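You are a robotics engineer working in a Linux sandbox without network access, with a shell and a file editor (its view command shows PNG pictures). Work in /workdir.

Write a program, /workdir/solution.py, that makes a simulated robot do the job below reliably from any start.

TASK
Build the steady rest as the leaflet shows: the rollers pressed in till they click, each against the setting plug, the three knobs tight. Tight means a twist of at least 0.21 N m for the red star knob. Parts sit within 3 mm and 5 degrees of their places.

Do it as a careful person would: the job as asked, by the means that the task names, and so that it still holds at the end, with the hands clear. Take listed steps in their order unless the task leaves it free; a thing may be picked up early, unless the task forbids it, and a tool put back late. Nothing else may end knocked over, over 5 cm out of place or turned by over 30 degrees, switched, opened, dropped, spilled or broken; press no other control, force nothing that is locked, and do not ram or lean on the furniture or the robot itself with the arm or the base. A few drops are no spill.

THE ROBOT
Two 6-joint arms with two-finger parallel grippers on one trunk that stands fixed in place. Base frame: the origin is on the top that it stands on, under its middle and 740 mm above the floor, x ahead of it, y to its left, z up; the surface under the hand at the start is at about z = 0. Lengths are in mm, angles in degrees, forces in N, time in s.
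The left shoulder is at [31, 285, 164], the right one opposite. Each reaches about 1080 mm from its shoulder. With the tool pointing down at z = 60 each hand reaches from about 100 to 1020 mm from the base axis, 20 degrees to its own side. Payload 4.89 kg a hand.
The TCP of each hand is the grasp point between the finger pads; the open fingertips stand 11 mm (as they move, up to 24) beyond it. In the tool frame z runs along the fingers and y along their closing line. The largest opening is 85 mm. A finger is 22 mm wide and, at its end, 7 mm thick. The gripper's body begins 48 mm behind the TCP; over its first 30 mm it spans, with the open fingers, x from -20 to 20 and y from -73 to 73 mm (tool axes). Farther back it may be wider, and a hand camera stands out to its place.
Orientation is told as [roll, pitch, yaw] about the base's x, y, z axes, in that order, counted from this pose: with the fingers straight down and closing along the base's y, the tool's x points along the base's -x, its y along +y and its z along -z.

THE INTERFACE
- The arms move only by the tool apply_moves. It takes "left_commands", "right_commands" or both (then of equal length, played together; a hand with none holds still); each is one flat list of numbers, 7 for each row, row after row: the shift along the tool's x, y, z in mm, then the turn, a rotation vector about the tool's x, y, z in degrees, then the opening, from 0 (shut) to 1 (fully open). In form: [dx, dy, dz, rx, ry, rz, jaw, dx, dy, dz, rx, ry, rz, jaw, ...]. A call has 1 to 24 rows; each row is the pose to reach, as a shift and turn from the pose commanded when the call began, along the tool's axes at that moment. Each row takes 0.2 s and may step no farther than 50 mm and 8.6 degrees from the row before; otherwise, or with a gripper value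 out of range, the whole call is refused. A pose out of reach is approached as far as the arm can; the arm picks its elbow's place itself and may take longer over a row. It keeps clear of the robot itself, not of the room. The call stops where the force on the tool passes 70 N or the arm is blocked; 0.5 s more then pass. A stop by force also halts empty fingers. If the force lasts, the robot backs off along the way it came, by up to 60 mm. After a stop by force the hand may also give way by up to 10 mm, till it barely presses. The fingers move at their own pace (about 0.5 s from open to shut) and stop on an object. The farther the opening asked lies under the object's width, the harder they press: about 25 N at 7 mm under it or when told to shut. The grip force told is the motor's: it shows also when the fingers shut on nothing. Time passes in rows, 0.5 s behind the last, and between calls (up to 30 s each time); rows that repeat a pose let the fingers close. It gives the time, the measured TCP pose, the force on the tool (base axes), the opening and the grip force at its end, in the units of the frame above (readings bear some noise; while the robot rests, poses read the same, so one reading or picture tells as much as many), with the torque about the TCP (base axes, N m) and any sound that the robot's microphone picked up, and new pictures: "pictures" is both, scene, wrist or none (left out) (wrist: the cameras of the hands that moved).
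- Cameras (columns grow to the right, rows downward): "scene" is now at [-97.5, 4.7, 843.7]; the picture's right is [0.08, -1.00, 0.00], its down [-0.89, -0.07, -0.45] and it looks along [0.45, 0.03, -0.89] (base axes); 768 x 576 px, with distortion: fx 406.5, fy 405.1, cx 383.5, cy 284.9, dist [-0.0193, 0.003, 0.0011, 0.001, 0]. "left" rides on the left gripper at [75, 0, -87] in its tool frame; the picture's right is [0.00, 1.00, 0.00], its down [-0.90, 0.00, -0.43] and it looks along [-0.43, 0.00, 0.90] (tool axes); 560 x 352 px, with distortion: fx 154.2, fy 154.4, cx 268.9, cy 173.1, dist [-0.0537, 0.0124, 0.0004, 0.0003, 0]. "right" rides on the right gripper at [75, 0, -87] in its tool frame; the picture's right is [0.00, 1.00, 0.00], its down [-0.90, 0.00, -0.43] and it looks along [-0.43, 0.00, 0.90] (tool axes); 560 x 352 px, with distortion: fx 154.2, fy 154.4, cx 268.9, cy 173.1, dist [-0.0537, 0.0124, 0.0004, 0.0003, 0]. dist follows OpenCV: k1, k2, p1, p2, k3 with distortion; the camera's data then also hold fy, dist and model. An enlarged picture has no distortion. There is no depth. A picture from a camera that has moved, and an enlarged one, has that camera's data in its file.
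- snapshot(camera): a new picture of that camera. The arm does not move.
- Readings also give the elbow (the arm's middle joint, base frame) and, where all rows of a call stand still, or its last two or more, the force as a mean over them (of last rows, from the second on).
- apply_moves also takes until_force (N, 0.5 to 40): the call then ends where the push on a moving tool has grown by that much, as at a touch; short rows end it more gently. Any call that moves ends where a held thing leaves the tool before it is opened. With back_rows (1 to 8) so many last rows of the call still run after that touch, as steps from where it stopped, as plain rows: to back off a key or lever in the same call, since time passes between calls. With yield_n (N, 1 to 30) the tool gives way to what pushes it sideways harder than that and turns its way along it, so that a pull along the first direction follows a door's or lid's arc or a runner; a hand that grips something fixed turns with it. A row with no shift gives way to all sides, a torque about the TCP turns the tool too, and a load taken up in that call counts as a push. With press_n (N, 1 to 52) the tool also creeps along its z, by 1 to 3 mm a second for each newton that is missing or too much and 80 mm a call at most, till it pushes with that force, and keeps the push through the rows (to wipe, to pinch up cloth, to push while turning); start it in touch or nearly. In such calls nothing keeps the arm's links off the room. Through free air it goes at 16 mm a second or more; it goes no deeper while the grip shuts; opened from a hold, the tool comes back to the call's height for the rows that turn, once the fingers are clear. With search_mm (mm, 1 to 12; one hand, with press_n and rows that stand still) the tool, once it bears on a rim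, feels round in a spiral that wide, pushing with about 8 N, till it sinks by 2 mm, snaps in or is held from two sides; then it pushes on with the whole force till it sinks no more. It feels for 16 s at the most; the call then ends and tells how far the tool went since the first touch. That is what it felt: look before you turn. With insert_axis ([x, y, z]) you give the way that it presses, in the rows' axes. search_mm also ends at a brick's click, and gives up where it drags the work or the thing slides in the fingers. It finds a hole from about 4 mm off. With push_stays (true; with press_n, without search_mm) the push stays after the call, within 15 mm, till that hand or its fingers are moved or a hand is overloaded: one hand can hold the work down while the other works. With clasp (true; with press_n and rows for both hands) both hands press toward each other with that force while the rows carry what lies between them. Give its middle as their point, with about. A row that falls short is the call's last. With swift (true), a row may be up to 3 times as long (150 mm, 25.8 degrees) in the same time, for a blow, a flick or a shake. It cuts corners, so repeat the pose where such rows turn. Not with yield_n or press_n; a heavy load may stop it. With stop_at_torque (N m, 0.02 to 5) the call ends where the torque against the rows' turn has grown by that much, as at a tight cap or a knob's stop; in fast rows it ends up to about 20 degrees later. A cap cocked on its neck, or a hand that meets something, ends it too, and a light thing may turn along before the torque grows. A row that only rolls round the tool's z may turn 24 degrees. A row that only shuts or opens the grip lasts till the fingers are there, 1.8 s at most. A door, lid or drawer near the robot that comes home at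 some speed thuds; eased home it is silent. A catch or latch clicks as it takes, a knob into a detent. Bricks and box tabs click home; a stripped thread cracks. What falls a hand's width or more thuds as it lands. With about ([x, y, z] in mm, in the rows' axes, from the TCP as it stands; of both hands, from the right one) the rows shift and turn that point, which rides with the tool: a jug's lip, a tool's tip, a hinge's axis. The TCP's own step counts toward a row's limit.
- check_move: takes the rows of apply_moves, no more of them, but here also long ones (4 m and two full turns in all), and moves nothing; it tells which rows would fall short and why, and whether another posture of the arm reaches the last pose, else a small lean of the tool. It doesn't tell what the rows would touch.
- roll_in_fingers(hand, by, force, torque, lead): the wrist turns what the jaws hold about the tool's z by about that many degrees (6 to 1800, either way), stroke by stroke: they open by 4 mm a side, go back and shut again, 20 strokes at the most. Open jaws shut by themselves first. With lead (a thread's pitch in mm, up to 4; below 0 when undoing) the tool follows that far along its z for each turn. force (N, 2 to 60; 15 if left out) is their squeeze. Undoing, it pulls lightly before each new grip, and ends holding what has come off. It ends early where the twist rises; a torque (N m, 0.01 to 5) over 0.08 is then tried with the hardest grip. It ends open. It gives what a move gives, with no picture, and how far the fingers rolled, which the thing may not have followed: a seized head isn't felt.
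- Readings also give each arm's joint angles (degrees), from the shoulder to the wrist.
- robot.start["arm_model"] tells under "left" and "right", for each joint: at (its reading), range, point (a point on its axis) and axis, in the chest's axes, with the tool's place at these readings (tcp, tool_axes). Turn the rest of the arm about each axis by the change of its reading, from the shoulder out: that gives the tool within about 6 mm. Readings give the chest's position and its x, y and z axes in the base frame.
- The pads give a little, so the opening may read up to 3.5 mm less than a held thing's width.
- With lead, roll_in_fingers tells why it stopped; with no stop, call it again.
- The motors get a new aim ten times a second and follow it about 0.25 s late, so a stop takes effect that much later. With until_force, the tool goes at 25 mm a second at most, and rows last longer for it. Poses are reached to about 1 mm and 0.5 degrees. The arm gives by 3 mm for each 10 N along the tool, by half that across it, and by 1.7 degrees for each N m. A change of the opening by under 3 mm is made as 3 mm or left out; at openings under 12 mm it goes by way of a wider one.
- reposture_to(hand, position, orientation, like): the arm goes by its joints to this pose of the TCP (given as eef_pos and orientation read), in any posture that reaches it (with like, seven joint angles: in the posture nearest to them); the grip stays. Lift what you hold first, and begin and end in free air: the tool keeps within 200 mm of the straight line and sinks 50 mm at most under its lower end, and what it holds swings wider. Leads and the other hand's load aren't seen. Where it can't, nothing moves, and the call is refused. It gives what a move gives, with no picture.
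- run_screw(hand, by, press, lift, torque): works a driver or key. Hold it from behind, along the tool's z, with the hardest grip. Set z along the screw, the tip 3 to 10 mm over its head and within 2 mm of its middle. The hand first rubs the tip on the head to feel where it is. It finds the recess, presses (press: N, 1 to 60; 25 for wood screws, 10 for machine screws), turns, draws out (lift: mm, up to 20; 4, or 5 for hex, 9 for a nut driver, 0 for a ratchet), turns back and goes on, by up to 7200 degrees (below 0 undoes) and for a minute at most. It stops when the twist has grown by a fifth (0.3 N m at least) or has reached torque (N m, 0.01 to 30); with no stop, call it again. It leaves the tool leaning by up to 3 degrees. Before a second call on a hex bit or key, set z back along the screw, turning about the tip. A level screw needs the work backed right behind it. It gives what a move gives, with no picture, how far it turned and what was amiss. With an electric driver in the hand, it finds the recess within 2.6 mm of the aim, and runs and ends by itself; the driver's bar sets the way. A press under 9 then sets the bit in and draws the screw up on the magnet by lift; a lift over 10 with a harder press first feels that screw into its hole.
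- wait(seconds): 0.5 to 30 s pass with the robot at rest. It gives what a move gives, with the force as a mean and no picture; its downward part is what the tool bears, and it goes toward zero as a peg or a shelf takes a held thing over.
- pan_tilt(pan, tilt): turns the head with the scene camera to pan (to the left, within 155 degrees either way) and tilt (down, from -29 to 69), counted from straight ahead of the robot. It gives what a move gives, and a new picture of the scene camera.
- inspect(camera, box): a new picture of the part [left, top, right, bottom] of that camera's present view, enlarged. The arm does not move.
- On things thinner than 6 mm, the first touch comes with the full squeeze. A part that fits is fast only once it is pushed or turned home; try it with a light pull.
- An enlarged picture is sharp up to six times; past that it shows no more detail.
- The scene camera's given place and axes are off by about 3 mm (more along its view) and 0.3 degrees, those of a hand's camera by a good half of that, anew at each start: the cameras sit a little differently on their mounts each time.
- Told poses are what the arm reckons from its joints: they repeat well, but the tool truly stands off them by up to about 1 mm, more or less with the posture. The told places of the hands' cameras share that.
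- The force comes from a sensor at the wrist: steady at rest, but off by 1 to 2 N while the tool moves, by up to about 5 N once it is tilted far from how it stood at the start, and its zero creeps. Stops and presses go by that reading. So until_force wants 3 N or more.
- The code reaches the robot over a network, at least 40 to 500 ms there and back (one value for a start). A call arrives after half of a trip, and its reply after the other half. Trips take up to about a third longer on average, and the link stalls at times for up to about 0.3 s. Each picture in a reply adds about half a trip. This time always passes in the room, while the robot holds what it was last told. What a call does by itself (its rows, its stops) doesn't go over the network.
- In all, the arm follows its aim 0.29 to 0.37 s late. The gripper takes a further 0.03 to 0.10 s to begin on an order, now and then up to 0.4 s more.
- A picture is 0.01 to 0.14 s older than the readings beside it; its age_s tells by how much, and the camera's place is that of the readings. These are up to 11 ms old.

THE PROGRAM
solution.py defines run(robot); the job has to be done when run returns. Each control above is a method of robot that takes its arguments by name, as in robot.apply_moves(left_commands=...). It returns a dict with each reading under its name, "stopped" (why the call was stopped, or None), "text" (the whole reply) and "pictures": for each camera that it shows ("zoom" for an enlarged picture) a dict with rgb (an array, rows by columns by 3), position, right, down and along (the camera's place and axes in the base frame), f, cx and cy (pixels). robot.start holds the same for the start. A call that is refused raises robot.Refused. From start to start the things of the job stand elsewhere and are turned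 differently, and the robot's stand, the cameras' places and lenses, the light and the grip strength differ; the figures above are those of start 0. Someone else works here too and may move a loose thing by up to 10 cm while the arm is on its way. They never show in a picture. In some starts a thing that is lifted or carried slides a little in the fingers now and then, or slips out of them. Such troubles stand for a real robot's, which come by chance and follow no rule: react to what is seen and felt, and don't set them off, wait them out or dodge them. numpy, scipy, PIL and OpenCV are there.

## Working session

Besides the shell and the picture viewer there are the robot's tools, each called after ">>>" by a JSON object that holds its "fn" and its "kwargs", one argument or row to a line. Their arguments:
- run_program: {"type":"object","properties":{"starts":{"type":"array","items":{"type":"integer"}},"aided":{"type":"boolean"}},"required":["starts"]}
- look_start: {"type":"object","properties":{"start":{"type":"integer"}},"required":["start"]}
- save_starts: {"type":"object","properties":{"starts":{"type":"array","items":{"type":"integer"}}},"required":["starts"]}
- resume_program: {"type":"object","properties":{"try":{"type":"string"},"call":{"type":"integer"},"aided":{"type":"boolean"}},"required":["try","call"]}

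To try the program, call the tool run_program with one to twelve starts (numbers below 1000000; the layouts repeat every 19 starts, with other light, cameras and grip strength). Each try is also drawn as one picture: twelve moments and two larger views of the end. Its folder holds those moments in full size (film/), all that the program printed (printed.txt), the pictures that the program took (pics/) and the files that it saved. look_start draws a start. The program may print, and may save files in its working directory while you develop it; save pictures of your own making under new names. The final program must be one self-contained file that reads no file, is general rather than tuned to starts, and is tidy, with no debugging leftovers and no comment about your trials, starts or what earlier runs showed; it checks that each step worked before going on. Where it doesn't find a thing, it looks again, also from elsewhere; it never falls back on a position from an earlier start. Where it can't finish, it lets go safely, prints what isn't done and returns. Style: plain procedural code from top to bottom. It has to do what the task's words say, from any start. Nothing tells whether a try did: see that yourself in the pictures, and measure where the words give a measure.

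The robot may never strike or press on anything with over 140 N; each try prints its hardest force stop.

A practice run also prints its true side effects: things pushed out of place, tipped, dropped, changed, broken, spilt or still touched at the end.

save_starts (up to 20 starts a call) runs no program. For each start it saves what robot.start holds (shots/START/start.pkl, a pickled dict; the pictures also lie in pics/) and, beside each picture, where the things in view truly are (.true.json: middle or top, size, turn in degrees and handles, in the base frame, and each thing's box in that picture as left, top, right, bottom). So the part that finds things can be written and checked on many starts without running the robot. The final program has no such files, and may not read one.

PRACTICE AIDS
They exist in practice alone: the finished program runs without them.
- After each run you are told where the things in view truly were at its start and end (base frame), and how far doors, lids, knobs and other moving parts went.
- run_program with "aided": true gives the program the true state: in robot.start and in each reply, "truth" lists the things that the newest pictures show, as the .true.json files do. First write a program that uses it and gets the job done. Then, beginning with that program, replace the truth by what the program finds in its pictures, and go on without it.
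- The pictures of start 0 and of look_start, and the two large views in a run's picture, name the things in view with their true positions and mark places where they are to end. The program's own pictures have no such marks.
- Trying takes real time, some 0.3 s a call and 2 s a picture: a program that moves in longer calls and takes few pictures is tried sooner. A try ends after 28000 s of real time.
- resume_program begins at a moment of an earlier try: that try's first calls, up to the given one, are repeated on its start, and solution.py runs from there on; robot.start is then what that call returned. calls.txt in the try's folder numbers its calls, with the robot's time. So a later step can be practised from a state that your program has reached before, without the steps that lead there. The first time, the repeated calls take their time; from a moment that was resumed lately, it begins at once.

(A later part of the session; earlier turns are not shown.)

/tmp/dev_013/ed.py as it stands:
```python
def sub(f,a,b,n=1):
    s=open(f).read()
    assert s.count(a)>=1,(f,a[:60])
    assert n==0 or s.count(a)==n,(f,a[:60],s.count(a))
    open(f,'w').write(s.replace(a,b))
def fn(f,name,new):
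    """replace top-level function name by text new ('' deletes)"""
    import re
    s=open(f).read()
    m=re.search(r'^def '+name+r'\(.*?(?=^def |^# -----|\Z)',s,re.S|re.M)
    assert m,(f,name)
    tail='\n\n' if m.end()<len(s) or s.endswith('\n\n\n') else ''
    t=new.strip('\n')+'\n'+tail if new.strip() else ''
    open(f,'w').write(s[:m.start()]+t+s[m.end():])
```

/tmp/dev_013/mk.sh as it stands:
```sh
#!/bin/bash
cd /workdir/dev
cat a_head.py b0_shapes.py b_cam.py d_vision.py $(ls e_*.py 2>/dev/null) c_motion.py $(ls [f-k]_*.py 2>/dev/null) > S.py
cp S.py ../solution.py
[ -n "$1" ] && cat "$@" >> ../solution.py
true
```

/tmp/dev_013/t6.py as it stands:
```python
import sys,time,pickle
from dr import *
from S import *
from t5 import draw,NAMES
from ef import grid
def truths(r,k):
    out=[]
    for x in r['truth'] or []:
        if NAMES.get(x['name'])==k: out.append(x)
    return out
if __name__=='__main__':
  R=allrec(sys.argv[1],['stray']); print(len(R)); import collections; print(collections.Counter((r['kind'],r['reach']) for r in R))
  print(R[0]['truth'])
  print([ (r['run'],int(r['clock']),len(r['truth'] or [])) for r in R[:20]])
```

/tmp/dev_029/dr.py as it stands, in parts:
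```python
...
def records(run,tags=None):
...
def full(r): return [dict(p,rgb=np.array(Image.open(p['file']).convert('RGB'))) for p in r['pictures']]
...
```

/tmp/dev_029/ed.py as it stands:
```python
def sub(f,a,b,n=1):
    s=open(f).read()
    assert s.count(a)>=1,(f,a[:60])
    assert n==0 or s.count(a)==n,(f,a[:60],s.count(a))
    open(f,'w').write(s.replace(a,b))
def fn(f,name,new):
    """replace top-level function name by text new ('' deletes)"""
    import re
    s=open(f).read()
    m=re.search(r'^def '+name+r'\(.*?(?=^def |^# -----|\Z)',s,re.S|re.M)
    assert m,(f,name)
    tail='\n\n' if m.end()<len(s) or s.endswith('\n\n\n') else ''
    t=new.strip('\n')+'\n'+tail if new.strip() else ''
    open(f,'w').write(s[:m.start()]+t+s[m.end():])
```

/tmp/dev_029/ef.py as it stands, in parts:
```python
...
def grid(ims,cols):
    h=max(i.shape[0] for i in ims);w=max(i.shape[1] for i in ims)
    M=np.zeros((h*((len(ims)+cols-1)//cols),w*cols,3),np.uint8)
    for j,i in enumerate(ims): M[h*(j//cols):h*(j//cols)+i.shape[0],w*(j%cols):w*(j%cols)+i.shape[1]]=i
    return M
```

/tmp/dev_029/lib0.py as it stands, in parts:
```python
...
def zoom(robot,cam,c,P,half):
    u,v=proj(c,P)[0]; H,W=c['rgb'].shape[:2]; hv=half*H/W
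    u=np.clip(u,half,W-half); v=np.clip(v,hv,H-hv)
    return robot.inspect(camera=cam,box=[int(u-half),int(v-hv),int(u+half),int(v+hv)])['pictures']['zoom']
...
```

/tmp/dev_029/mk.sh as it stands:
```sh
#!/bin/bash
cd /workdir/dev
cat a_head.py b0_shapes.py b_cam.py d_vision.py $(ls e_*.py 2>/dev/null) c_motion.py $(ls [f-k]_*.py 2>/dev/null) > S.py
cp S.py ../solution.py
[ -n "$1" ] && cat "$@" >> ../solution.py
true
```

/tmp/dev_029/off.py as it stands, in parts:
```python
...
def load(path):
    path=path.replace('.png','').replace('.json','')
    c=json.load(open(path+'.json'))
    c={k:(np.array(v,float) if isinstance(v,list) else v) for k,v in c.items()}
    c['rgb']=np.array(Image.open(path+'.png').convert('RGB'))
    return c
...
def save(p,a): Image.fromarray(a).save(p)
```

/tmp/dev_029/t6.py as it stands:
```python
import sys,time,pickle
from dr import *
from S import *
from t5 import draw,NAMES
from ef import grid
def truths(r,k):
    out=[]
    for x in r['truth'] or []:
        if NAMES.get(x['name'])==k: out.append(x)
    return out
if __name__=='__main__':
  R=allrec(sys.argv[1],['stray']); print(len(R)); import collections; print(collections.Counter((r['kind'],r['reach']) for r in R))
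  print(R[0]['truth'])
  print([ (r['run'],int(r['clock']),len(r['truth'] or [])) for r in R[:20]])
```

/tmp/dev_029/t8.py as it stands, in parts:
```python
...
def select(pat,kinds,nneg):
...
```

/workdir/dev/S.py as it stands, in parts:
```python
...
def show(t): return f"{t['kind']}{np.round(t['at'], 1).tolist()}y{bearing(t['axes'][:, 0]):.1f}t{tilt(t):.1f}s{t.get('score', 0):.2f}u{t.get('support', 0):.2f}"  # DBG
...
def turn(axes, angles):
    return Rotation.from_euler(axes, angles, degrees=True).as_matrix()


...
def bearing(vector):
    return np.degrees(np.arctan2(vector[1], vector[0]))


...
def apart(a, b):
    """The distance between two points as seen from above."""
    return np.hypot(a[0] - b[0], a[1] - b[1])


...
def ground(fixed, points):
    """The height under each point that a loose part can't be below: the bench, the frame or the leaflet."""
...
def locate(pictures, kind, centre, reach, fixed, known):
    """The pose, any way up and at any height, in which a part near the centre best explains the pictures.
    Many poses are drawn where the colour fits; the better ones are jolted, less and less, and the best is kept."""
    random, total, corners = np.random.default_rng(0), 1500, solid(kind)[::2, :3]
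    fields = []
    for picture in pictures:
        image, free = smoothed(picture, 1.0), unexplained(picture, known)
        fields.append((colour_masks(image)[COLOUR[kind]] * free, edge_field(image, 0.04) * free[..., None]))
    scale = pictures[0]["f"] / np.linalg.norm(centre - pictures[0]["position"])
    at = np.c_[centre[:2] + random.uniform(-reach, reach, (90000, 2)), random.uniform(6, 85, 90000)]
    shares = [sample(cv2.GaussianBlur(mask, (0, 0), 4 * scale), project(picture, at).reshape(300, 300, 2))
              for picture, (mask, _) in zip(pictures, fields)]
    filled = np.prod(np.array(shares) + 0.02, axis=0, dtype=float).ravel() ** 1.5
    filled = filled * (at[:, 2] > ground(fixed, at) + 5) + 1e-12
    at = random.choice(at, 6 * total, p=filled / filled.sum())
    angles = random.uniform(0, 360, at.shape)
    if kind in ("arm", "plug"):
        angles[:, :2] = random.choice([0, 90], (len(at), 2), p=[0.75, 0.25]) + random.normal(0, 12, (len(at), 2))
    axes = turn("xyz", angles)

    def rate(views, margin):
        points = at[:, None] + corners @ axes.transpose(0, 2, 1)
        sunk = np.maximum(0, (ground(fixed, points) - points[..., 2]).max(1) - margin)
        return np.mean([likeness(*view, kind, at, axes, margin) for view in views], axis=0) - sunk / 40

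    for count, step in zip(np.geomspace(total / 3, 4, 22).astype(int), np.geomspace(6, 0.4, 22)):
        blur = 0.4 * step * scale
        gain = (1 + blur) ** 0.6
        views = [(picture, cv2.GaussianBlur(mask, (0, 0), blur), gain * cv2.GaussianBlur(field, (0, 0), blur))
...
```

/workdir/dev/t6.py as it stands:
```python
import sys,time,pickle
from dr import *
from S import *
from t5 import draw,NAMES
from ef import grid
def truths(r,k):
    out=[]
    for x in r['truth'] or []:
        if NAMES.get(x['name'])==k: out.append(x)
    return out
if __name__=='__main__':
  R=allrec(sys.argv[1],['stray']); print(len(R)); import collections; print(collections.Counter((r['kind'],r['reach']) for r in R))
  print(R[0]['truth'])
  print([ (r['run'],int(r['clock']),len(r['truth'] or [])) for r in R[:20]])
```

```bash
cd /workdir; awk '/STEP set_arm 300/{f=1} f' runs/030_start34/log.txt | grep -v "no route" | cut -c1-330
```

```text
200 STEP set_arm 300
228   ident arm[170.2, 351.5, 7.0]y61.9t0.0s0.52u0.84 0.4300000071525574
265   grasp right [155.06, 317.66, 26.88, 91.9, -20.0]
278   take arm [155.06, 317.66, 26.88, 91.9, -20.0] [0.24, 0.14, -0.08] 22.0 [0.2, 0.1, 1.9]
285   set down [176.17, 267.39, 26.9, 100.72, -20.0] [177.3, 268.2, 27.9] [-0.4, 0.6, -0.3]
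295   ident arm[168.8, 307.6, 7.0]y101.3t0.0s0.65u0.94 0.5099999904632568
295   grasp right [172.31, 289.91, 25.0, 101.33, 0.0]
303   take arm [172.31, 289.91, 25.0, 101.33, 0.0] [-0.11, 0.19, 0.3] 22.0 [0.4, -0.7, 2.1]
304   ! thud stopped in row 11 (right hand): the held thing left the tool; the commanded pose is now the measured one [238.6, 257.0, 120.0]
307 SETBACK the arm slipped out of the fingers
322 survey ['frame[360.1, 187.8, 32.0]y-0.1t0.0s0.47u0.39', 'leaflet[576.1, 145.5, 0.0]y0.0t0.0s0.87u0.00', 'rack[450.1, -77.2, 7.5]y0.4t0.0s0.80u0.79', 'roller[398.5, -82.2, 12.0]y0.0t0.0s0.00u0.00', 'roller[440.4, -233.9, 12.0]y0.0t0.0s0.00u0.00', 'roller[506.5, -70.2, 12.0]y0.0t0.0s0.00u0.00', 'knob[187.4, -1.2, 12.0]y0.0t0.0
322 changes [[197.0, 289.0], [365.0, 228.0], [247.0, 191.0], [411.0, 214.0], [417.0, 171.0], [326.0, 177.0], [403.0, 294.0]]
322 STEP set_arm 300
347   seat arm[396.3, 121.7, 39.0]y-60.5t0.0s0.15u0.16 [10.93, -1.94, 0.0] | dz 0.64 tilt 0.68 u 0.17
358   stray 40 arm[195.0, 290.1, 11.1]y-63.9t99.8s0.82u0.00
370   stray 15 arm[194.5, 290.2, 11.4]y116.3t101.6s0.79u0.00
408   grasp right [194.54, 290.24, 27.41, 116.33, 0.0]
420   take arm [194.54, 290.24, 27.41, 116.33, 0.0] [-0.24, 0.26, 0.49] 14.1 [-0.5, -0.6, 0.6]
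427   set down [169.76, 300.28, 29.47, 130.72, 0.0] [169.8, 299.9, 28.2] [0.3, 0.1, -0.9]
438   stray 40 arm[169.5, 299.1, 11.0]y-49.6t89.8s0.78u0.00
450   stray 15 arm[169.5, 299.6, 11.2]y130.5t89.1s0.79u0.00
450   grasp right [177.44, 290.35, 23.82, -49.46, 54.46]
464 SETBACK the fingers came down on something by the arm
482 survey ['frame[360.1, 187.7, 32.0]y-0.1t0.0s0.47u0.39', 'leaflet[576.1, 145.5, 0.0]y0.0t0.0s0.87u0.00', 'rack[450.1, -77.2, 7.5]y0.4t0.0s0.80u0.79', 'roller[398.5, -82.2, 12.0]y0.0t0.0s0.00u0.00', 'roller[440.4, -233.9, 12.0]y0.0t0.0s0.00u0.00', 'roller[506.4, -70.2, 12.0]y0.0t0.0s0.00u0.00', 'knob[186.9, -1.3, 12.0]y0.0t0.0
482 changes [[172.0, 294.0], [365.0, 228.0], [247.0, 191.0], [411.0, 214.0], [418.0, 171.0], [328.0, 177.0], [403.0, 294.0]]
482 STEP set_arm 300
505   seat arm[396.5, 121.6, 39.0]y-60.4t0.0s0.16u0.20 [11.1, -1.88, 0.0] | dz 0.61 tilt 0.68 u 0.2
516   stray 40 arm[168.1, 298.1, 10.9]y-49.3t99.6s0.85u0.00
528   stray 15 arm[168.9, 298.7, 10.7]y130.6t94.8s0.71u0.00
528   grasp right [176.87, 289.35, 23.7, -49.39, 55.0]
537 SETBACK the fingers came down on something by the arm
556 survey ['frame[360.1, 187.7, 32.0]y-0.1t0.0s0.47u0.39', 'leaflet[576.1, 145.6, 0.0]y0.0t0.0s0.87u0.00', 'rack[450.1, -77.2, 7.5]y0.4t0.0s0.80u0.79', 'roller[398.3, -82.3, 12.0]y0.0t0.0s0.00u0.00', 'roller[440.4, -233.9, 12.0]y0.0t0.0s0.00u0.00', 'roller[506.5, -70.2, 12.0]y0.0t0.0s0.00u0.00', 'knob[187.3, -1.2, 12.0]y0.0t0.0
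556 changes [[172.0, 294.0], [365.0, 228.0], [247.0, 191.0], [411.0, 214.0], [417.0, 171.0], [325.0, 177.0], [403.0, 294.0]]
556 STEP set_arm 300
580   seat arm[396.2, 121.8, 39.0]y-60.3t0.0s0.16u0.16 [10.86, -2.01, 0.0] | dz 0.03 tilt 1.6 u 0.19
590   stray 40 arm[168.5, 298.1, 11.0]y-49.2t98.2s0.85u0.00
602   stray 15 arm[168.7, 298.7, 11.1]y130.7t95.5s0.71u0.00
642   grasp right [157.23, 312.01, 26.99, 130.65, 0.0]
655   take arm [157.23, 312.01, 26.99, 130.65, 0.0] [0.07, 0.29, -0.29] 14.1 [-0.4, -0.2, 1.2]
663   set down [153.17, 305.89, 27.54, 160.72, 0.0] [153.3, 305.5, 26.7] [0.1, -0.1, -0.8]
675   stray 40 arm[169.3, 300.2, 10.7]y160.4t87.8s0.80u0.00
688   stray 15 arm[169.4, 300.7, 10.9]y160.7t85.1s0.71u0.00
688   grasp right [180.54, 296.83, 24.33, -19.27, 51.99]
703   take arm [180.54, 296.83, 24.33, -19.27, 51.99] [0.16, 0.17, 0.17] 14.1 [1.2, 0.7, 0.4]
716   set down [182.31, 302.33, 57.92, 190.72, -33.08] [182.5, 302.4, 57.4] [1.4, -0.4, -0.6]
729   stray 40 arm[173.4, 301.2, 45.2]y120.0t88.9s0.56u0.00
741   stray 15 arm[173.5, 300.4, 44.2]y-60.1t89.8s0.64u0.00
758   ! None stopped in row 22 (left hand): the arm was blocked (upper arm on something outside); the commanded pose is now the measured one [402.7, 655.8, 401.0]
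764 SETBACK the hand was stopped on its way
764   ! None stopped in row 1 (left hand): the arm was blocked (upper arm on something outside); the commanded pose is now the measured one [402.0, 657.2, 399.9]
764   ! None stopped in row 1 (left hand): the arm was blocked (upper arm on something outside); the commanded pose is now the measured one [400.7, 659.6, 396.3]
772 survey ['frame[360.1, 187.7, 32.0]y-0.1t0.0s0.47u0.39', 'leaflet[576.1, 145.6, 0.0]y0.0t0.0s0.87u0.00', 'rack[450.1, -77.2, 7.5]y0.4t0.0s0.80u0.79', 'roller[398.5, -82.3, 12.0]y0.0t0.0s0.00u0.00', 'roller[440.4, -234.0, 12.0]y0.0t0.0s0.00u0.00', 'roller[506.4, -70.2, 12.0]y0.0t0.0s0.00u0.00', 'knob[187.2, -1.2, 12.0]y0.0t0.0
772 changes [[197.0, 324.0], [365.0, 228.0], [247.0, 191.0], [411.0, 214.0], [417.0, 171.0], [326.0, 177.0], [403.0, 294.0]]
772 STEP set_arm 300
796   seat arm[396.2, 121.4, 39.0]y-60.9t0.0s0.15u0.17 [11.15, -2.18, 0.0] | dz 0.53 tilt 0.41 u 0.19
807   stray 40 arm[246.6, 258.2, 31.3]y-103.2t107.0s0.37u0.00
819   stray 15 arm[256.0, 257.8, 19.4]y-90.2t91.3s0.32u0.00
832   stray 40 arm[404.4, 207.1, 39.5]y-90.0t119.1s0.25u0.00
845   stray 40 arm[253.6, 154.2, 33.5]y90.2t89.6s0.33u0.00
857   stray 40 arm[456.4, 191.3, 56.5]y-89.7t106.4s0.26u0.00
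874   ! None stopped in row 22 (left hand): the arm was blocked (upper arm on something outside); the commanded pose is now the measured one [404.7, 660.0, 399.5]
879 SETBACK the hand was stopped on its way
879   ! None stopped in row 1 (left hand): the arm was blocked (upper arm on something outside); the commanded pose is now the measured one [402.9, 661.3, 398.0]
881   ! None stopped in row 1 (left hand): the arm was blocked (upper arm on something outside); the commanded pose is now the measured one [402.7, 661.4, 397.1]
888 survey ['frame[360.1, 187.7, 32.0]y-0.1t0.0s0.47u0.39', 'leaflet[576.1, 145.6, 0.0]y0.0t0.0s0.87u0.00', 'rack[450.1, -77.2, 7.5]y0.4t0.0s0.80u0.79', 'roller[398.6, -82.3, 12.0]y0.0t0.0s0.00u0.00', 'roller[440.4, -233.9, 12.0]y0.0t0.0s0.00u0.00', 'roller[506.5, -70.2, 12.0]y0.0t0.0s0.00u0.00', 'knob[187.3, -1.2, 12.0]y0.0t0.0
888 changes [[196.0, 323.0], [365.0, 228.0], [247.0, 191.0], [411.0, 214.0], [417.0, 171.0], [326.0, 177.0], [402.0, 294.0]]
888 STEP set_arm 300
912   seat arm[396.1, 121.6, 39.0]y-60.8t0.0s0.16u0.15 [10.92, -2.25, 0.0] | dz 1.99 tilt 1.53 u 0.2
923   stray 40 arm[179.4, 303.9, 54.2]y32.0t85.2s0.34u0.00
936   stray 40 arm[404.3, 202.3, 50.3]y94.0t111.3s0.25u0.00
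949   stray 40 arm[254.4, 133.5, 37.1]y-89.8t92.2s0.36u0.00
962   stray 40 arm[460.5, 197.1, 45.6]y90.1t109.6s0.25u0.00
979   ! None stopped in row 22 (left hand): the arm was blocked (upper arm on something outside); the commanded pose is now the measured one [404.4, 661.2, 401.5]
985 SETBACK the hand was stopped on its way
985   ! None stopped in row 1 (left hand): the arm was blocked (upper arm on something outside); the commanded pose is now the measured one [403.9, 662.5, 401.2]
994 survey ['frame[360.1, 187.7, 32.0]y-0.1t0.0s0.47u0.39', 'leaflet[576.1, 145.6, 0.0]y0.0t0.0s0.87u0.00', 'rack[450.1, -77.2, 7.5]y0.4t0.0s0.80u0.78', 'roller[398.3, -82.2, 12.0]y0.0t0.0s0.00u0.00', 'roller[440.4, -233.9, 12.0]y0.0t0.0s0.00u0.00', 'roller[506.5, -70.2, 12.0]y0.0t0.0s0.00u0.00', 'knob[186.9, -1.3, 12.0]y0.0t0.0
994 changes [[195.0, 323.0], [365.0, 228.0], [247.0, 191.0], [411.0, 214.0], [417.0, 171.0], [326.0, 177.0], [402.0, 294.0]]
994 STEP set_arm 300
1018   seat arm[396.4, 121.7, 39.0]y-60.1t0.0s0.15u0.17 [11.05, -1.89, 0.0] | dz 1.56 tilt 2.09 u 0.23
1030   stray 40 arm[233.2, 289.0, 46.3]y-169.2t113.6s0.32u0.00
1043   stray 40 arm[400.3, 205.8, 56.7]y-74.3t82.1s0.26u0.00
1055   stray 40 arm[253.5, 144.5, 27.6]y90.5t88.7s0.37u0.00
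1068   stray 15 arm[255.0, 118.1, 20.9]y-90.0t89.5s0.36u0.00
1080   stray 40 arm[478.8, 200.6, 33.3]y82.6t109.7s0.29u0.00
1096   ! None stopped in row 22 (left hand): the arm was blocked (upper arm on something outside); the commanded pose is now the measured one [405.1, 660.5, 400.8]
1103 SETBACK the hand was stopped on its way
1103   ! None stopped in row 2 (left hand): the arm was blocked (upper arm on something outside); the commanded pose is now the measured one [405.0, 661.3, 400.6]
```

View /workdir/runs/030_start34/film.png

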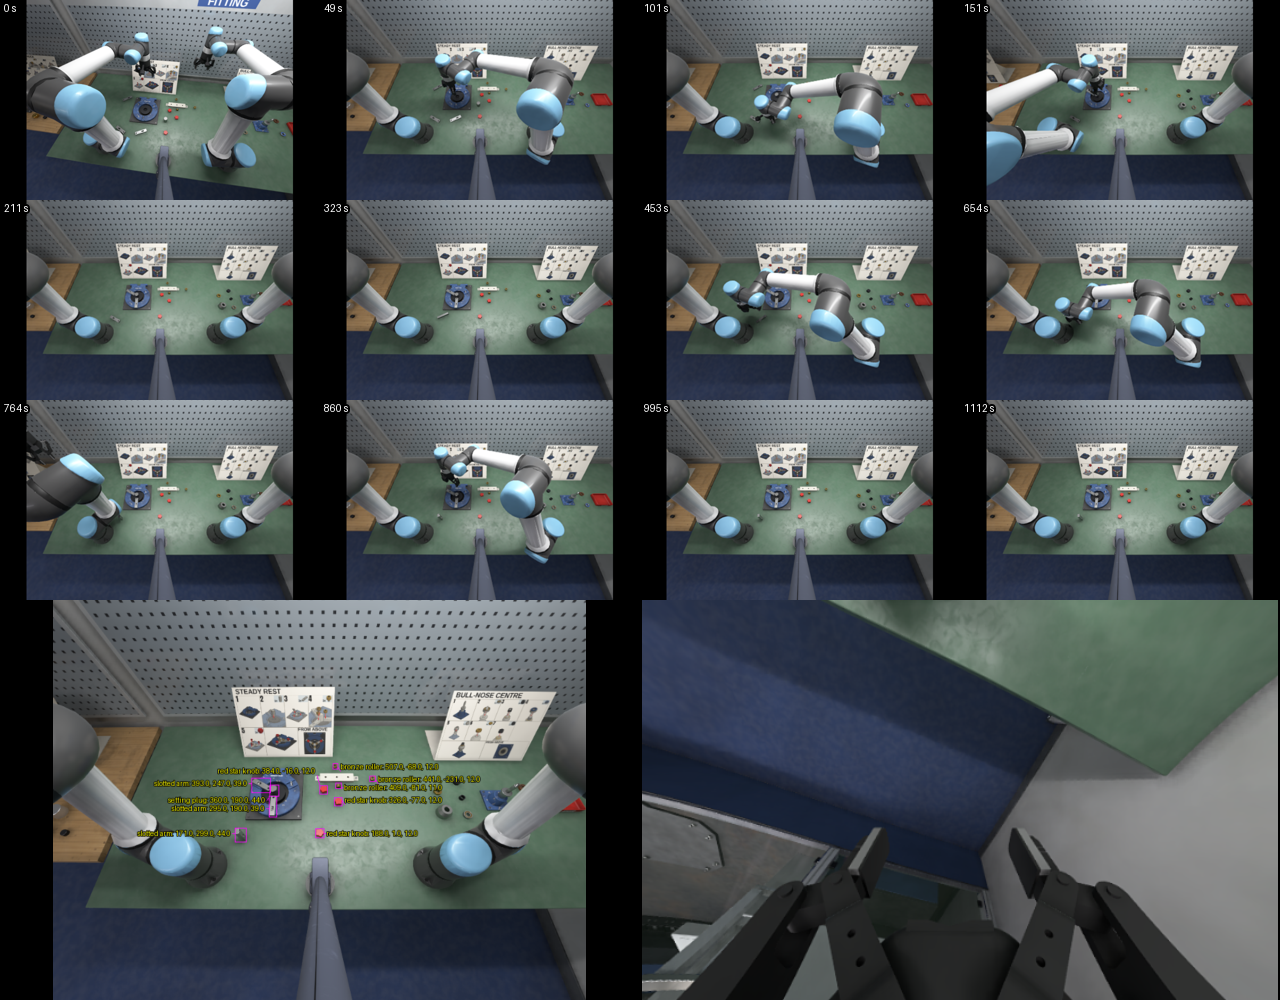

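```bash
cd /workdir && awk '($2>445 && $2<470) || ($2>526 && $2<540)' runs/030_start34/calls.txt; cat dev/x_resume.py; ls runs/030_start34/film; python - <<'EOF'
import pickle
s=pickle.load(open('/workdir/shots/0/start.pkl','rb'))
import numpy as np
m=s['arm_model']['left']
for k in m: print(k, np.round(m[k],1).tolist())
EOF
```

```text
255 447.4 s apply_moves
256 447.5 s inspect
257 447.5 s check_move
258 450.0 s apply_moves
259 450.0 s inspect
260 453.0 s check_move
261 453.0 s check_move
262 457.4 s apply_moves
263 460.9 s apply_moves
264 464.3 s apply_moves
265 465.6 s apply_moves
266 466.8 s apply_moves
267 466.9 s check_move
298 528.1 s apply_moves
299 528.1 s inspect
300 530.8 s check_move
301 530.8 s check_move
302 533.7 s apply_moves
303 537.2 s apply_moves
304 538.5 s apply_moves
305 539.7 s apply_moves
306 539.8 s check_move


def run(robot):
    robot.start.setdefault("arm_model", {'left': {'point': [[60.0, 420.0, 0.0], [-25.0, 311.3, 0.0], [-25.0, 311.3, 0.0], [79.3, 396.0, 424.0], [387.8, 154.6, 437.5], [309.6, 54.5, 437.5], [388.3, -7.1, 337.5]], 'axis': [[0.0, 0.0, -1.0], [0.616, 0.788, 0.0], [0.0, 0.0, 0.0], [0.616, 0.788, 0.0], [-0.616, -0.788, 0.0], [0.788, -0.616, 0.0], [-0.0, 0.0, 1.0]]}, 'right': {'point': [[60.0, -420.0, 0.0], [193.9, -386.7, 0.0], [193.9, -386.7, 0.0], [42.7, -321.2, 413.1], [135.7, -695.6, 343.5], [258.9, -664.9, 343.5], [283.1, -762.1, 243.6]], 'axis': [[0.0, 0.0, 1.0], [0.97, 0.241, 0.0], [0.0, 0.0, 0.0], [0.97, 0.241, 0.0], [-0.97, -0.241, 0.0], [-0.241, 0.97, -0.001], [0.0, -0.001, -1.0]]}})
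    for name in SIDE:
        robot.start.setdefault("pictures", {})[name] = robot.snapshot(camera=name)["pictures"][name]
    world = {"robot": robot, "hands": {name: new_hand(robot, name) for name in SIDE}, "hand": None,
             "fixed": {}, "loose": [], "built": {}, "clicked": set(STATIONS), "failed": [], "first look": None, "last place": []}
    for name, hand in world["hands"].items():
        swing(hand, 140 * SIDE[name])
    steps = [("the plug", set_plug, 0)]
    for kind, step in (("arm", set_arm), ("roller", set_roller), ("knob", set_knob)):
        steps += [(f"{kind} {number}", step, angle) for number, angle in enumerate(STATIONS, 1)]
    for name, step, angle in steps[:UPTO]:
        def again(world, angle, _): step(world, angle, True)
        if not do_step(world, again, angle):
            log("GAVE UP", name)
            break
        log("DONE", name)
    withdraw(world)


UPTO = 7
ATTEMPTS = 2
00_0s.png
01_49s.png
02_101s.png
03_151s.png
04_211s.png
05_323s.png
06_453s.png
07_654s.png
08_764s.png
09_860s.png
10_995s.png
11_1112s.png
at [12.0, 3.0, 0.0, 96.0, 99.1, 90.0, 12.1]
range [[-170.0, 170.0], [-95.0, 112.0], [0.0, 0.0], [2.0, 164.0], [-66.0, 273.0], [-170.0, 170.0], [-175.0, 175.0]]
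point [[60.0, 420.0, 0.0], [31.2, 285.0, 0.0], [31.2, 285.0, 0.0], [80.4, 408.5, 424.4], [459.1, 327.7, 363.1], [432.6, 203.5, 363.1], [530.5, 182.6, 263.2]]
axis [[0.0, 0.0, -1.0], [0.2, 1.0, 0.0], [0.0, 0.0, 0.0], [0.2, 1.0, 0.0], [-0.2, -1.0, 0.0], [1.0, -0.2, 0.0], [-0.0, 0.0, 1.0]]Traceback (most recent call last):
  File "<stdin>", line 5, in <module>
    return _wrapfunc(a, 'round', decimals=decimals, out=out)
    return _wrapit(obj, method, *args, **kwds)
    result = getattr(arr, method)(*args, **kwds)
numpy._core._exceptions._UFuncOutputCastingError: Cannot cast ufunc 'multiply' output from dtype('float64') to dtype('bool') with casting rule 'same_kind'
```

```bash
cd /workdir && cat > solution.py <<'EOF'
def run(robot):
    print(robot.start["text"])
    robot.snapshot(camera="right")
    robot.snapshot(camera="scene")
    robot.inspect(camera="scene", box=[190,250,430,430])
    print(robot.wait(seconds=0.5)["text"])
EOF
```

```text
(no output)
```

>>> {"fn": "resume_program", "kwargs": {
  "try": "030_start34",
  "call": 264
}}

```text
start 34: the program ran to its end; ended at 466 s after 4 calls; force stops 0; side effects: none; picture: runs/031_start34/film.png
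truly, at the start (base frame, mm): setting plug middle [290.0, 12.0, 26.0], turned -42.0 degrees; slotted arm middle [170.0, 352.0, 7.0], turned 62.0 degrees; slotted arm middle [174.0, 189.0, 7.0], turned -64.0 degrees; slotted arm middle [466.0, 384.0, 7.0], turned -53.0 degrees; bronze roller middle [507.0, -68.0, 12.0], turned 171.0 degrees; red star knob middle [384.0, -16.0, 12.0], turned -69.0 degrees; bronze roller middle [409.0, -81.0, 11.0], turned -90.0 degrees; red star knob middle [188.0, 1.0, 12.0], turned 105.0 degrees; bronze roller middle [441.0, -231.0, 12.0], turned 112.0 degrees; red star knob middle [326.0, -77.0, 12.0], turned -85.0 degrees; leaflet middle [668.0, 150.0, 133.0], turned -90.0 degrees
truly, at the end (base frame, mm): setting plug middle [360.0, 190.0, 44.0], turned -49.0 degrees; slotted arm middle [170.0, 300.0, 11.0], turned 131.0 degrees; slotted arm middle [393.0, 247.0, 39.0], turned 60.0 degrees; slotted arm middle [295.0, 190.0, 39.0], turned -180.0 degrees; bronze roller middle [507.0, -68.0, 12.0], turned 171.0 degrees; red star knob middle [384.0, -16.0, 12.0], turned -69.0 degrees; bronze roller middle [409.0, -81.0, 11.0], turned -90.0 degrees; red star knob middle [188.0, 1.0, 12.0], turned 105.0 degrees; bronze roller middle [441.0, -231.0, 12.0], turned 112.0 degrees; red star knob middle [326.0, -77.0, 12.0], turned -85.0 degrees
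clock: 464.3
left_eef_pos: [-267.4, 700.5, 397.2]
left_orientation: [0.0, 0.2, 157.6]
left_force: [-0.6, 0.1, 0.7]
left_ft_torque: [-0.02, -0.08, 0.01]
left_gripper_width: 45.2
left_finger_force: 0.0
left_joint angles: [-157.5, -10.4, 0.0, 92.0, 81.3, 90.0, 0.0]
left_elbow: [134.0, 397.1, 582.2]
right_eef_pos: [177.9, 290.4, 28.5]
right_orientation: [-0.2, 54.3, -49.2]
right_force: [0.7, -0.2, -0.1]
right_ft_torque: [0.01, 0.01, 0.08]
right_gripper_width: 24.3
right_finger_force: 0.1
right_joint angles: [53.7, 43.7, 0.0, 104.0, 164.6, 37.6, 111.2]
right_elbow: [227.8, -178.9, 472.1]
right joints allow a turn about the tool's z of: [60.0, -280.0]
chest position: [-0.0, -0.2, 164.1]
chest axes: [[1.0, 0.0, 0.0], [0.0, 1.0, 0.0], [0.0, 0.0, 1.0]]
head pan, tilt: [0.0, 62.1]
stopped in row 13 (right hand): the force on the tool changed by as much as was asked; the commanded pose now lies on the row's line, as far along as the tool got
clock: 465.6
left_eef_pos: [-267.4, 700.5, 397.2]
left_orientation: [0.0, 0.2, 157.6]
left_force: [-0.5, 0.2, 1.2]
left_mean force: [-0.38, -0.03, 0.75]
left_ft_torque: [-0.04, -0.07, 0.02]
left_gripper_width: 45.2
left_finger_force: 0.1
left_joint angles: [-157.5, -10.4, 0.0, 92.0, 81.3, 90.0, 0.0]
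left_elbow: [134.0, 397.1, 582.2]
right_eef_pos: [177.9, 290.3, 28.4]
right_orientation: [-0.2, 54.5, -49.2]
right_force: [1.1, 0.0, -0.5]
right_mean force: [0.83, -0.04, -0.27]
right_ft_torque: [0.02, 0.07, 0.13]
right_gripper_width: 24.3
right_finger_force: 0.0
right_joint angles: [53.6, 43.7, 0.0, 104.0, 164.7, 37.4, 111.2]
right_elbow: [227.8, -179.1, 471.0]
chest position: [-0.0, -0.2, 164.1]
chest axes: [[1.0, 0.0, 0.0], [0.0, 1.0, 0.0], [0.0, 0.0, 1.0]]
head pan, tilt: [0.0, 62.1]
```

```bash
cd /workdir/runs/031_start34/pics && ls && python - <<'EOF'
import cv2,glob,numpy as np
z=cv2.imread(sorted(glob.glob('*zoom.png'))[-1]); r=cv2.imread(sorted(glob.glob('*right.png'))[-1])
r=cv2.resize(r,None,fx=576/352,fy=576/352)
cv2.imwrite('/workdir/view/a.png',np.hstack([z,r]))
EOF
```

```text
304_right.json
304_right.png
305_scene.json
305_scene.png
306_zoom.json
306_zoom.png
```

View /workdir/view/a.png

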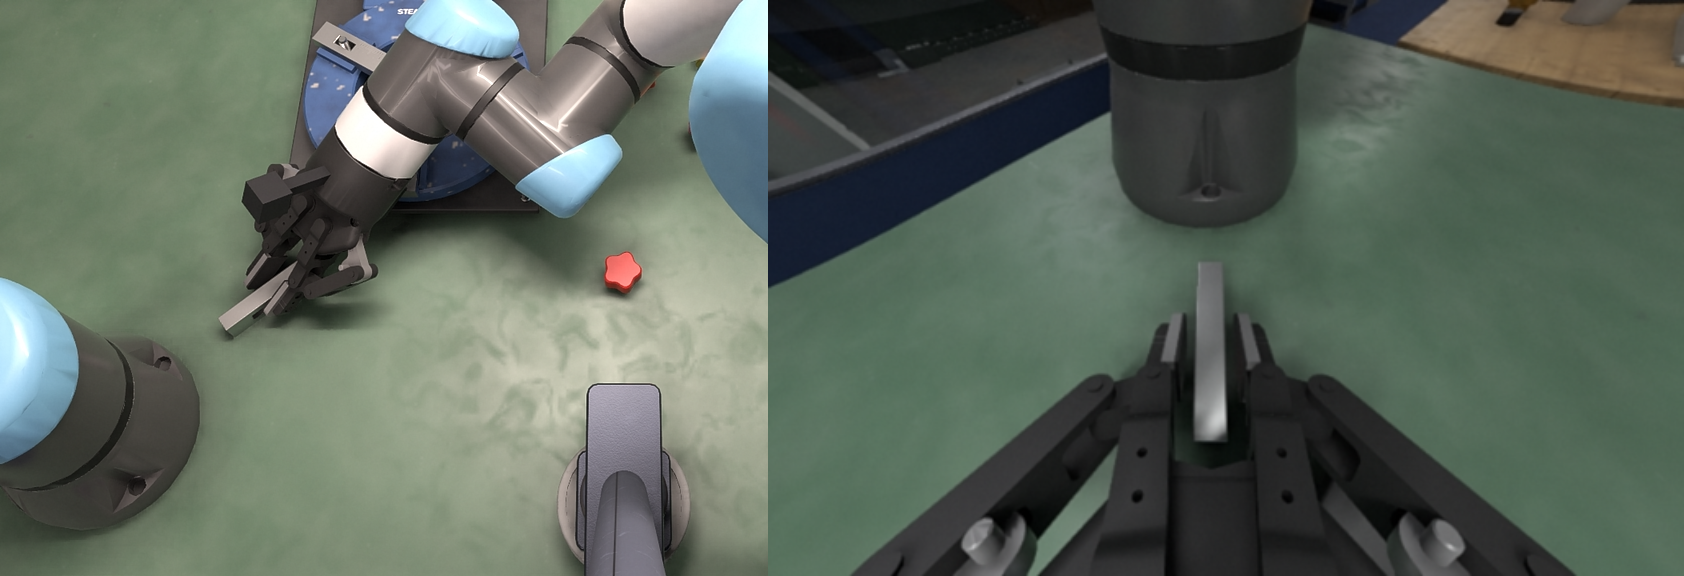

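```bash
cd /workdir/dev && cat dr.py; cat t8.py | head -50
```

```text
import pickle,glob,numpy as np
from PIL import Image
def records(run,tags=None):
    F=sorted(glob.glob(f'/workdir/runs/{run}/pics/*_zoom.png'),key=lambda f:int(f.split('/')[-1].split('_')[0]))
    out=[]
    try: f=open(f'/workdir/runs/{run}/rec.pkl','rb')
    except FileNotFoundError: return out
    while True:
        try: r=pickle.load(f)
        except EOFError: break
        if tags and r['tag'] not in tags: continue
        r['run']=run
        for p in r['pictures']: p['file']=F[p['id']]
        out.append(r)
    return out
def full(r): return [dict(p,rgb=np.array(Image.open(p['file']).convert('RGB'))) for p in r['pictures']]
def allrec(pat,tags): return [r for d in sorted(glob.glob('/workdir/runs/'+pat)) for r in records(d.split('/')[-1],tags)]
from t6 import *
import re,multiprocessing as mp
def fixed_of(r):
    if 'fixed' in r: return r['fixed']
    out={}
    for l in open(f"../runs/{r['run']}/log.txt"):
        if ' survey ' in l:
            for k,a,y in re.findall(r"'(frame|leaflet)(\[.*?\])y([-\d.]+)t",l): out[k]={'kind':k,'at':np.array(eval(a)),'axes':turn('z',float(y))}
            return out
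def job(r):
    cv2.setNumThreads(1)
    P=full(r); k=r['kind']; t0=time.time()
    t=locate(P,k,r['centre'],r['reach'],fixed_of(r),r['known'])
    return t,time.time()-t0
def select(pat,kinds,nneg):
    R=[r for r in allrec(pat,['stray']) if r['kind'] in kinds]; out=[];seen=set();neg=[]
    for r in R:
        T=[x for x in truths(r,r['kind']) if not any(o['kind']==r['kind'] and np.linalg.norm(o['at']-x['centre'])<12 for o in r['known'])]
        T=[x for x in T if max(abs(np.array(x['centre'][:2])-r['centre'][:2]))<r['reach']+15]
        r['T']=T
        key=(r['run'],r['reach'],tuple(np.array(T[0]['centre'] if T else r['centre'])//15))
        if key in seen: continue
        seen.add(key); (out if T else neg).append(r)
    return out+neg[::max(1,len(neg)//max(1,nneg))][:nneg]
if __name__=='__main__':
    R=select(sys.argv[1],sys.argv[2].split(','),int(sys.argv[3])); ims=[]
    with mp.Pool(2) as pool: res=pool.map(job,R,1)
    pos={20:[],110:[]};neg={20:[],110:[]}
    for i,(r,(t,dt)) in enumerate(zip(R,res)):
        s=f"{t['score']:.2f}"
        rr=20 if r['reach']<50 else 110
        if r['T']:
            x=min(r['T'],key=lambda x:np.linalg.norm(t['at']-x['centre'])); d=t['at']-x['centre']; tt=min(x['tilt'],180-x['tilt']) if t['kind']=='plug' else x['tilt']
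            bad=np.linalg.norm(d)>(4 if rr==20 else 12) or (rr==20 and abs(tilt(t)-tt)>12)
            if bad: print(i,r['run'],int(r['clock']),t['kind'],r['reach'],d.round(1),f"z{x['centre'][2]:.0f} t{tilt(t):.0f}/{tt}",s,'BAD')
            else: pos[rr].append(s+t['kind'][0]+str(tt))
        else: neg[rr].append(s+t['kind'][0]); bad=t['score']>float(sys.argv[4])
        if bad:
            for p in full(r)[:2]:
                im=draw(p,t); cv2.putText(im,f"{i} {t['score']:.2f}",(5,20),0,0.7,(255,255,0),2); ims.append(cv2.resize(im,None,fx=.6,fy=.6,interpolation=cv2.INTER_AREA))
    for rr in pos: print('pos',rr,len(pos[rr]),*sorted(pos[rr])[:14]); print('neg',rr,len(neg[rr]),*sorted(neg[rr])[::-1][:10])
    print('time',np.mean([d for _,d in res]))
    if ims: Image.fromarray(grid(ims[:20],4)).save('../view/a.png')
```

```bash
cd /workdir/dev && cat > t13.py <<'EOF'
from t6 import *
R=[r for r in records('030_start34',['stray']) if r['clock']>720 and apart(r['centre'],(171,299))<50]
ims=[]
true={'kind':'arm','at':np.array([171,299.5,44.]),'axes':turn('z',10)@turn('y',90)}
for r in R[:4]:
    P=full(r); print(r['clock'],r['centre'],r['reach'],[np.round(p['position']).tolist() for p in P])
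    for p in P: ims.append(cv2.resize(p['rgb'],None,fx=.8,fy=.8))
Image.fromarray(grid(ims,3)).save('../view/a.png')
EOF
python t13.py
```

```text
729.1 [170.22058195 300.14286239  25.        ] 40 [[248.0, 302.0, 236.0], [132.0, 232.0, 235.0], [130.0, 367.0, 235.0]]
741.1 [173.43557488 301.19908587  45.24866424] 15 [[133.0, 368.0, 231.0], [135.0, 234.0, 231.0], [251.0, 303.0, 230.0]]
807.0 [196.68536585 323.7195122   25.        ] 40 [[194.0, 400.0, 234.0], [129.0, 282.0, 236.0], [264.0, 285.0, 235.0]]
923.0 [196.06082725 323.35523114  25.        ] 40 [[193.0, 400.0, 232.0], [129.0, 284.0, 235.0], [264.0, 286.0, 236.0]]
```

View /workdir/view/a.png

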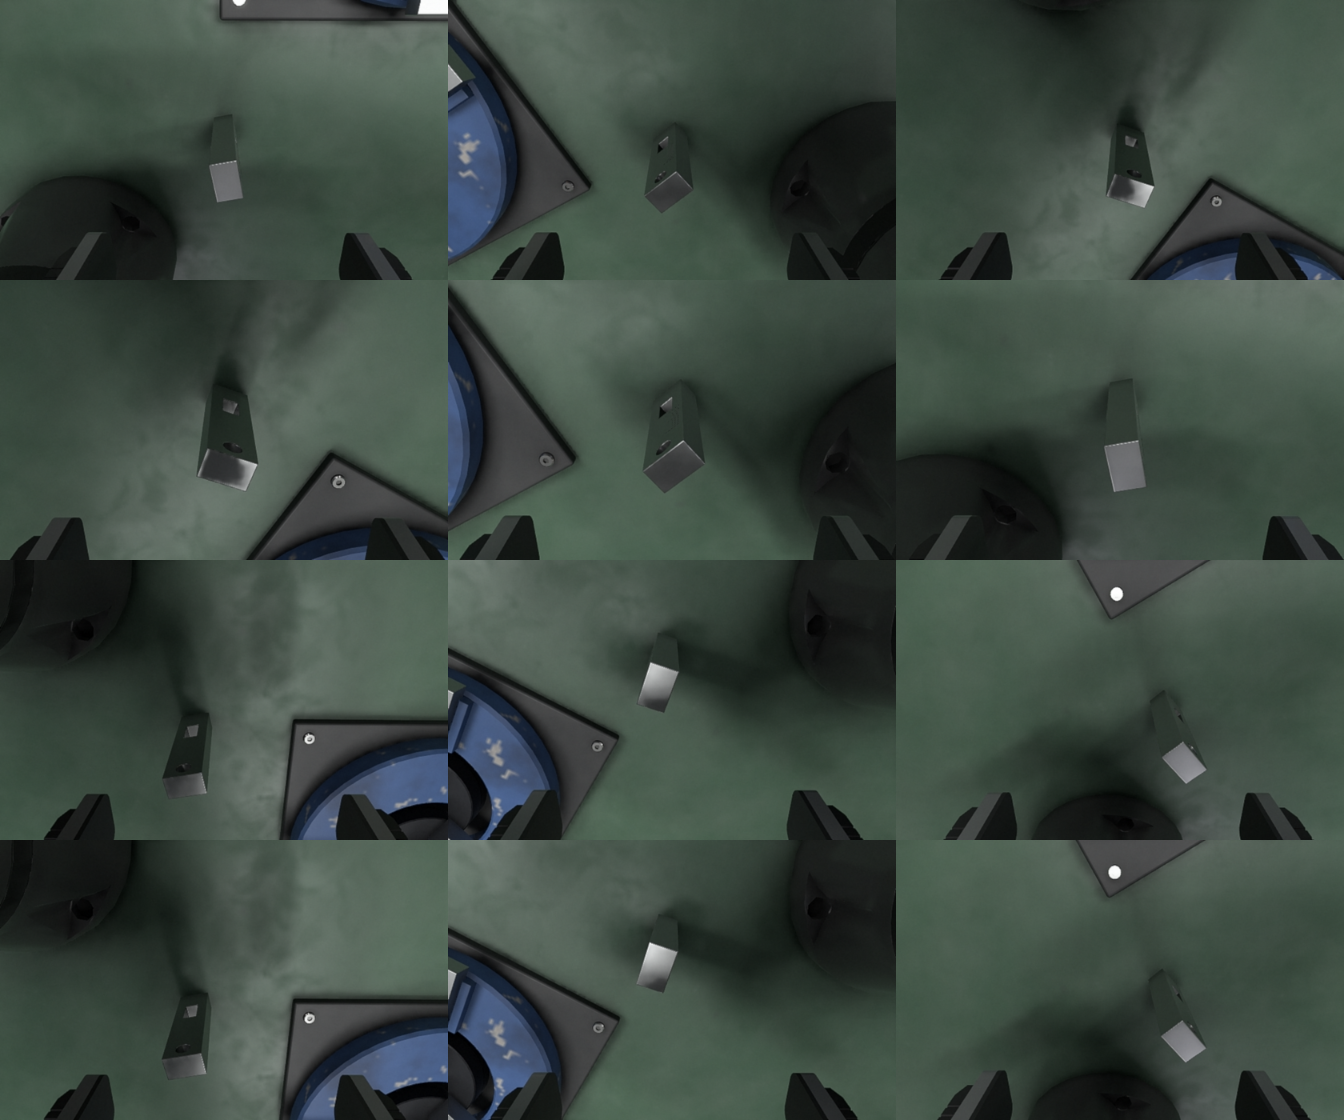

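```bash
cd /workdir/dev && cat t6.py | head -30; ls ../runs | sed 's/_start.*//' | uniq -c | tr '\n' ' '; cat > t14.py <<'EOF'
from t6 import *
import multiprocessing as mp
R=[r for r in records('030_start34',['stray']) if r['clock']>720 and apart(r['centre'],(171,299))<50]
def job(r):
    cv2.setNumThreads(1)
    return locate(full(r),'arm',r['centre'],r['reach'],r['fixed'],r['known'])
with mp.Pool(2) as p:
    for r,t in zip(R,p.map(job,R)): print(r['clock'],r['reach'],show(t))
EOF
time python t14.py; time python t8.py '01[46]*' arm,plug 20 0.36 2>&1 | tail -30
```

```text
import sys,time,pickle
from dr import *
from S import *
from t5 import draw,NAMES
from ef import grid
def truths(r,k):
    out=[]
    for x in r['truth'] or []:
        if NAMES.get(x['name'])==k: out.append(x)
    return out
if __name__=='__main__':
  R=allrec(sys.argv[1],['stray']); print(len(R)); import collections; print(collections.Counter((r['kind'],r['reach']) for r in R))
  print(R[0]['truth'])
  print([ (r['run'],int(r['clock']),len(r['truth'] or [])) for r in R[:20]])
      1 002       1 003       1 004       1 005       1 006       1 007       1 008       4 009       3 010       6 011      12 012      12 013      12 014       1 015      12 016       1 017       1 018       1 019       1 020       1 021       1 022       1 023       1 024       1 025       1 026       1 027       1 028      12 029      12 030       1 031 729.1 40 arm[173.4, 301.2, 45.2]y120.0t88.9s0.56u0.00
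741.1 15 arm[173.5, 300.4, 44.2]y-60.1t89.8s0.64u0.00
807.0 40 arm[246.6, 258.2, 31.3]y-103.2t107.0s0.37u0.00
923.0 40 arm[179.4, 303.9, 54.2]y32.0t85.2s0.34u0.00
1029.5 40 arm[233.2, 289.0, 46.3]y-169.2t113.6s0.32u0.00
14 014_start16 216 arm 40 [1.4 0.5 0.8] z7 t168/180 0.86 BAD
38 014_start5 1018 arm 40 [13.3 11.6  5.4] z44 t115/90 0.43 BAD
48 014_start8 559 arm 40 [0.4 0.  7. ] z44 t91/90 0.37 BAD
49 014_start8 574 arm 15 [-2.4  6.8  1.4] z44 t88/90 0.40 BAD
106 016_start9 431 arm 15 [ -0.  -11.1   2.5] z44 t90/90 0.45 BAD
pos 20 101 0.38a90 0.48a90 0.48p90 0.49p90 0.51a90 0.51p90 0.52p90 0.52p90 0.53p90 0.53p90 0.53p90 0.53p90 0.53p90 0.53p90
neg 20 9 0.85a 0.85a 0.81a 0.74a 0.68a 0.37a 0.34p 0.33a 0.24a
pos 110 1 0.53a90
neg 110 0
time 7.150681376457214
real	0m13.826s
user	0m25.916s
sys	0m0.763s

real	6m59.672s
user	12m56.318s
sys	0m49.064s
```

```bash
cd /workdir/dev && python - <<'EOF'
from ed import sub
import glob
def where(a):
    fs=[f for f in sorted(glob.glob('[a-i]*_*.py')) if a in open(f).read()]
    assert len(fs)==1,(a,fs)
    return fs[0]
def S(a,b,n=1): sub(where(a),a,b,n)
S('random.uniform(6, 85, 90000)','random.uniform(6, 92, 90000)')
S('''    axes = turn("xyz", angles)
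''','''    axes = turn("xyz", angles)
    at[::2, 2] = ground(fixed, at[::2]) - (axes[::2, 2] @ corners.T).min(1)
''')
S('''    Many poses are drawn where the colour fits; the better ones are jolted, less and less, and the best is kept."""''',
'''    Many poses are drawn where the colour fits, half of them let down on the ground; the better ones
    are jolted, less and less, and the best is kept."""''')
EOF
./mk.sh; cat > t15.py <<'EOF'
from t8 import *
R=[r for r in select('0[01]*',['arm'],0) if r['T'] and r['T'][0]['centre'][2]>40 and r['T'][0]['tilt']>80]
R2=[r for r in records('030_start34',['stray']) if r['clock']>720 and apart(r['centre'],(171,299))<50]
for r in R2: r['T']=[{'centre':[171,299,44],'tilt':90}]
R+=R2
if __name__=='__main__':
  with mp.Pool(2) as pool: res=pool.map(job,R,1)
  for r,(t,_) in zip(R,res):
    x=min(r['T'],key=lambda x:np.linalg.norm(t['at']-x['centre']))
    print(r['run'],int(r['clock']),r['reach'],(t['at']-x['centre']).round(1),f"lean {np.degrees(np.arccos(abs(t['axes'][2,0]))):.0f} yaw {bearing(t['axes'][:,2]):.0f} {t['score']:.2f}")
EOF
time python t15.py
```

```text
013_start3 415 110 [0.4 0.9 0.2] lean 0 yaw -175 0.58
013_start3 429 20 [0.2 0.4 0.1] lean 0 yaw -175 0.62
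014_start15 493 40 [-0.7  0.8 -0.1] lean 0 yaw 48 0.64
014_start15 508 15 [-0.6  0.6  0.1] lean 0 yaw 48 0.63
014_start16 269 40 [-0.6  0.8 -0. ] lean 0 yaw 67 0.59
014_start16 282 15 [-0.5  0.8 -0.1] lean 0 yaw 67 0.59
014_start2 458 40 [-0.1  0.5 -0.6] lean 0 yaw -1 0.62
014_start2 473 15 [-0.5  0.8 -0.3] lean 0 yaw -1 0.59
014_start5 873 40 [-0.3  0.1 -0.5] lean 0 yaw -173 0.59
014_start5 889 15 [-0.2  0.1 -0.3] lean 0 yaw 6 0.64
014_start5 1018 40 [-0.4 -0.2 -0.2] lean 0 yaw 48 0.62
014_start5 1034 15 [-0.1 -0.1 -0.1] lean 0 yaw 49 0.67
014_start8 559 40 [-0.3  1.   0.1] lean 0 yaw -153 0.62
014_start8 574 15 [-0.7  0.7  0.4] lean 0 yaw -152 0.56
014_start8 588 110 [-0.9  0.5  0.8] lean 0 yaw -152 0.53
014_start8 656 40 [-0.  -0.1  0.5] lean 0 yaw -154 0.60
014_start8 670 15 [-0.1  0.1 -0.1] lean 0 yaw -153 0.61
016_start12 636 40 [-1.  -0.4  0.3] lean 0 yaw 179 0.55
016_start12 653 15 [-0.9 -0.3  0.5] lean 0 yaw 178 0.58
016_start15 250 40 [ 1.   0.2 -0.2] lean 1 yaw -116 0.62
016_start15 266 15 [ 1.1  0.1 -0.1] lean 0 yaw 64 0.64
016_start3 368 40 [ 0.6  0.3 -0.2] lean 90 yaw -107 0.79
016_start3 384 15 [0.7 0.1 0.2] lean 89 yaw -107 0.83
016_start3 472 40 [0.3 0.1 0.3] lean 0 yaw -91 0.57
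016_start3 487 15 [0.7 0.  0.1] lean 0 yaw 87 0.58
016_start3 590 40 [ 0.3 -0.1 -0.1] lean 0 yaw 90 0.54
016_start3 605 15 [ 0.6 -0.3 -0.2] lean 0 yaw -92 0.55
016_start3 733 40 [-0.6  0.7 -0.4] lean 0 yaw 69 0.59
016_start3 748 15 [-0.6  0.7  0.1] lean 0 yaw 69 0.64
016_start9 417 40 [-1.1 -0.3 -0.1] lean 0 yaw 6 0.68
016_start9 431 15 [-0.9 -0.3  0.2] lean 0 yaw 6 0.69
030_start34 729 40 [2.6 1.4 0.5] lean 0 yaw 100 0.62
030_start34 741 15 [2.5 1.4 0.1] lean 0 yaw -80 0.64
030_start34 807 40 [2.1 1.2 1.1] lean 0 yaw -79 0.64
030_start34 923 40 [1.3 0.5 0.5] lean 0 yaw -79 0.63
030_start34 1029 40 [ 0.8 -0.   0.2] lean 0 yaw -79 0.64
real	1m33.896s
user	3m0.755s
sys	0m4.295s
```

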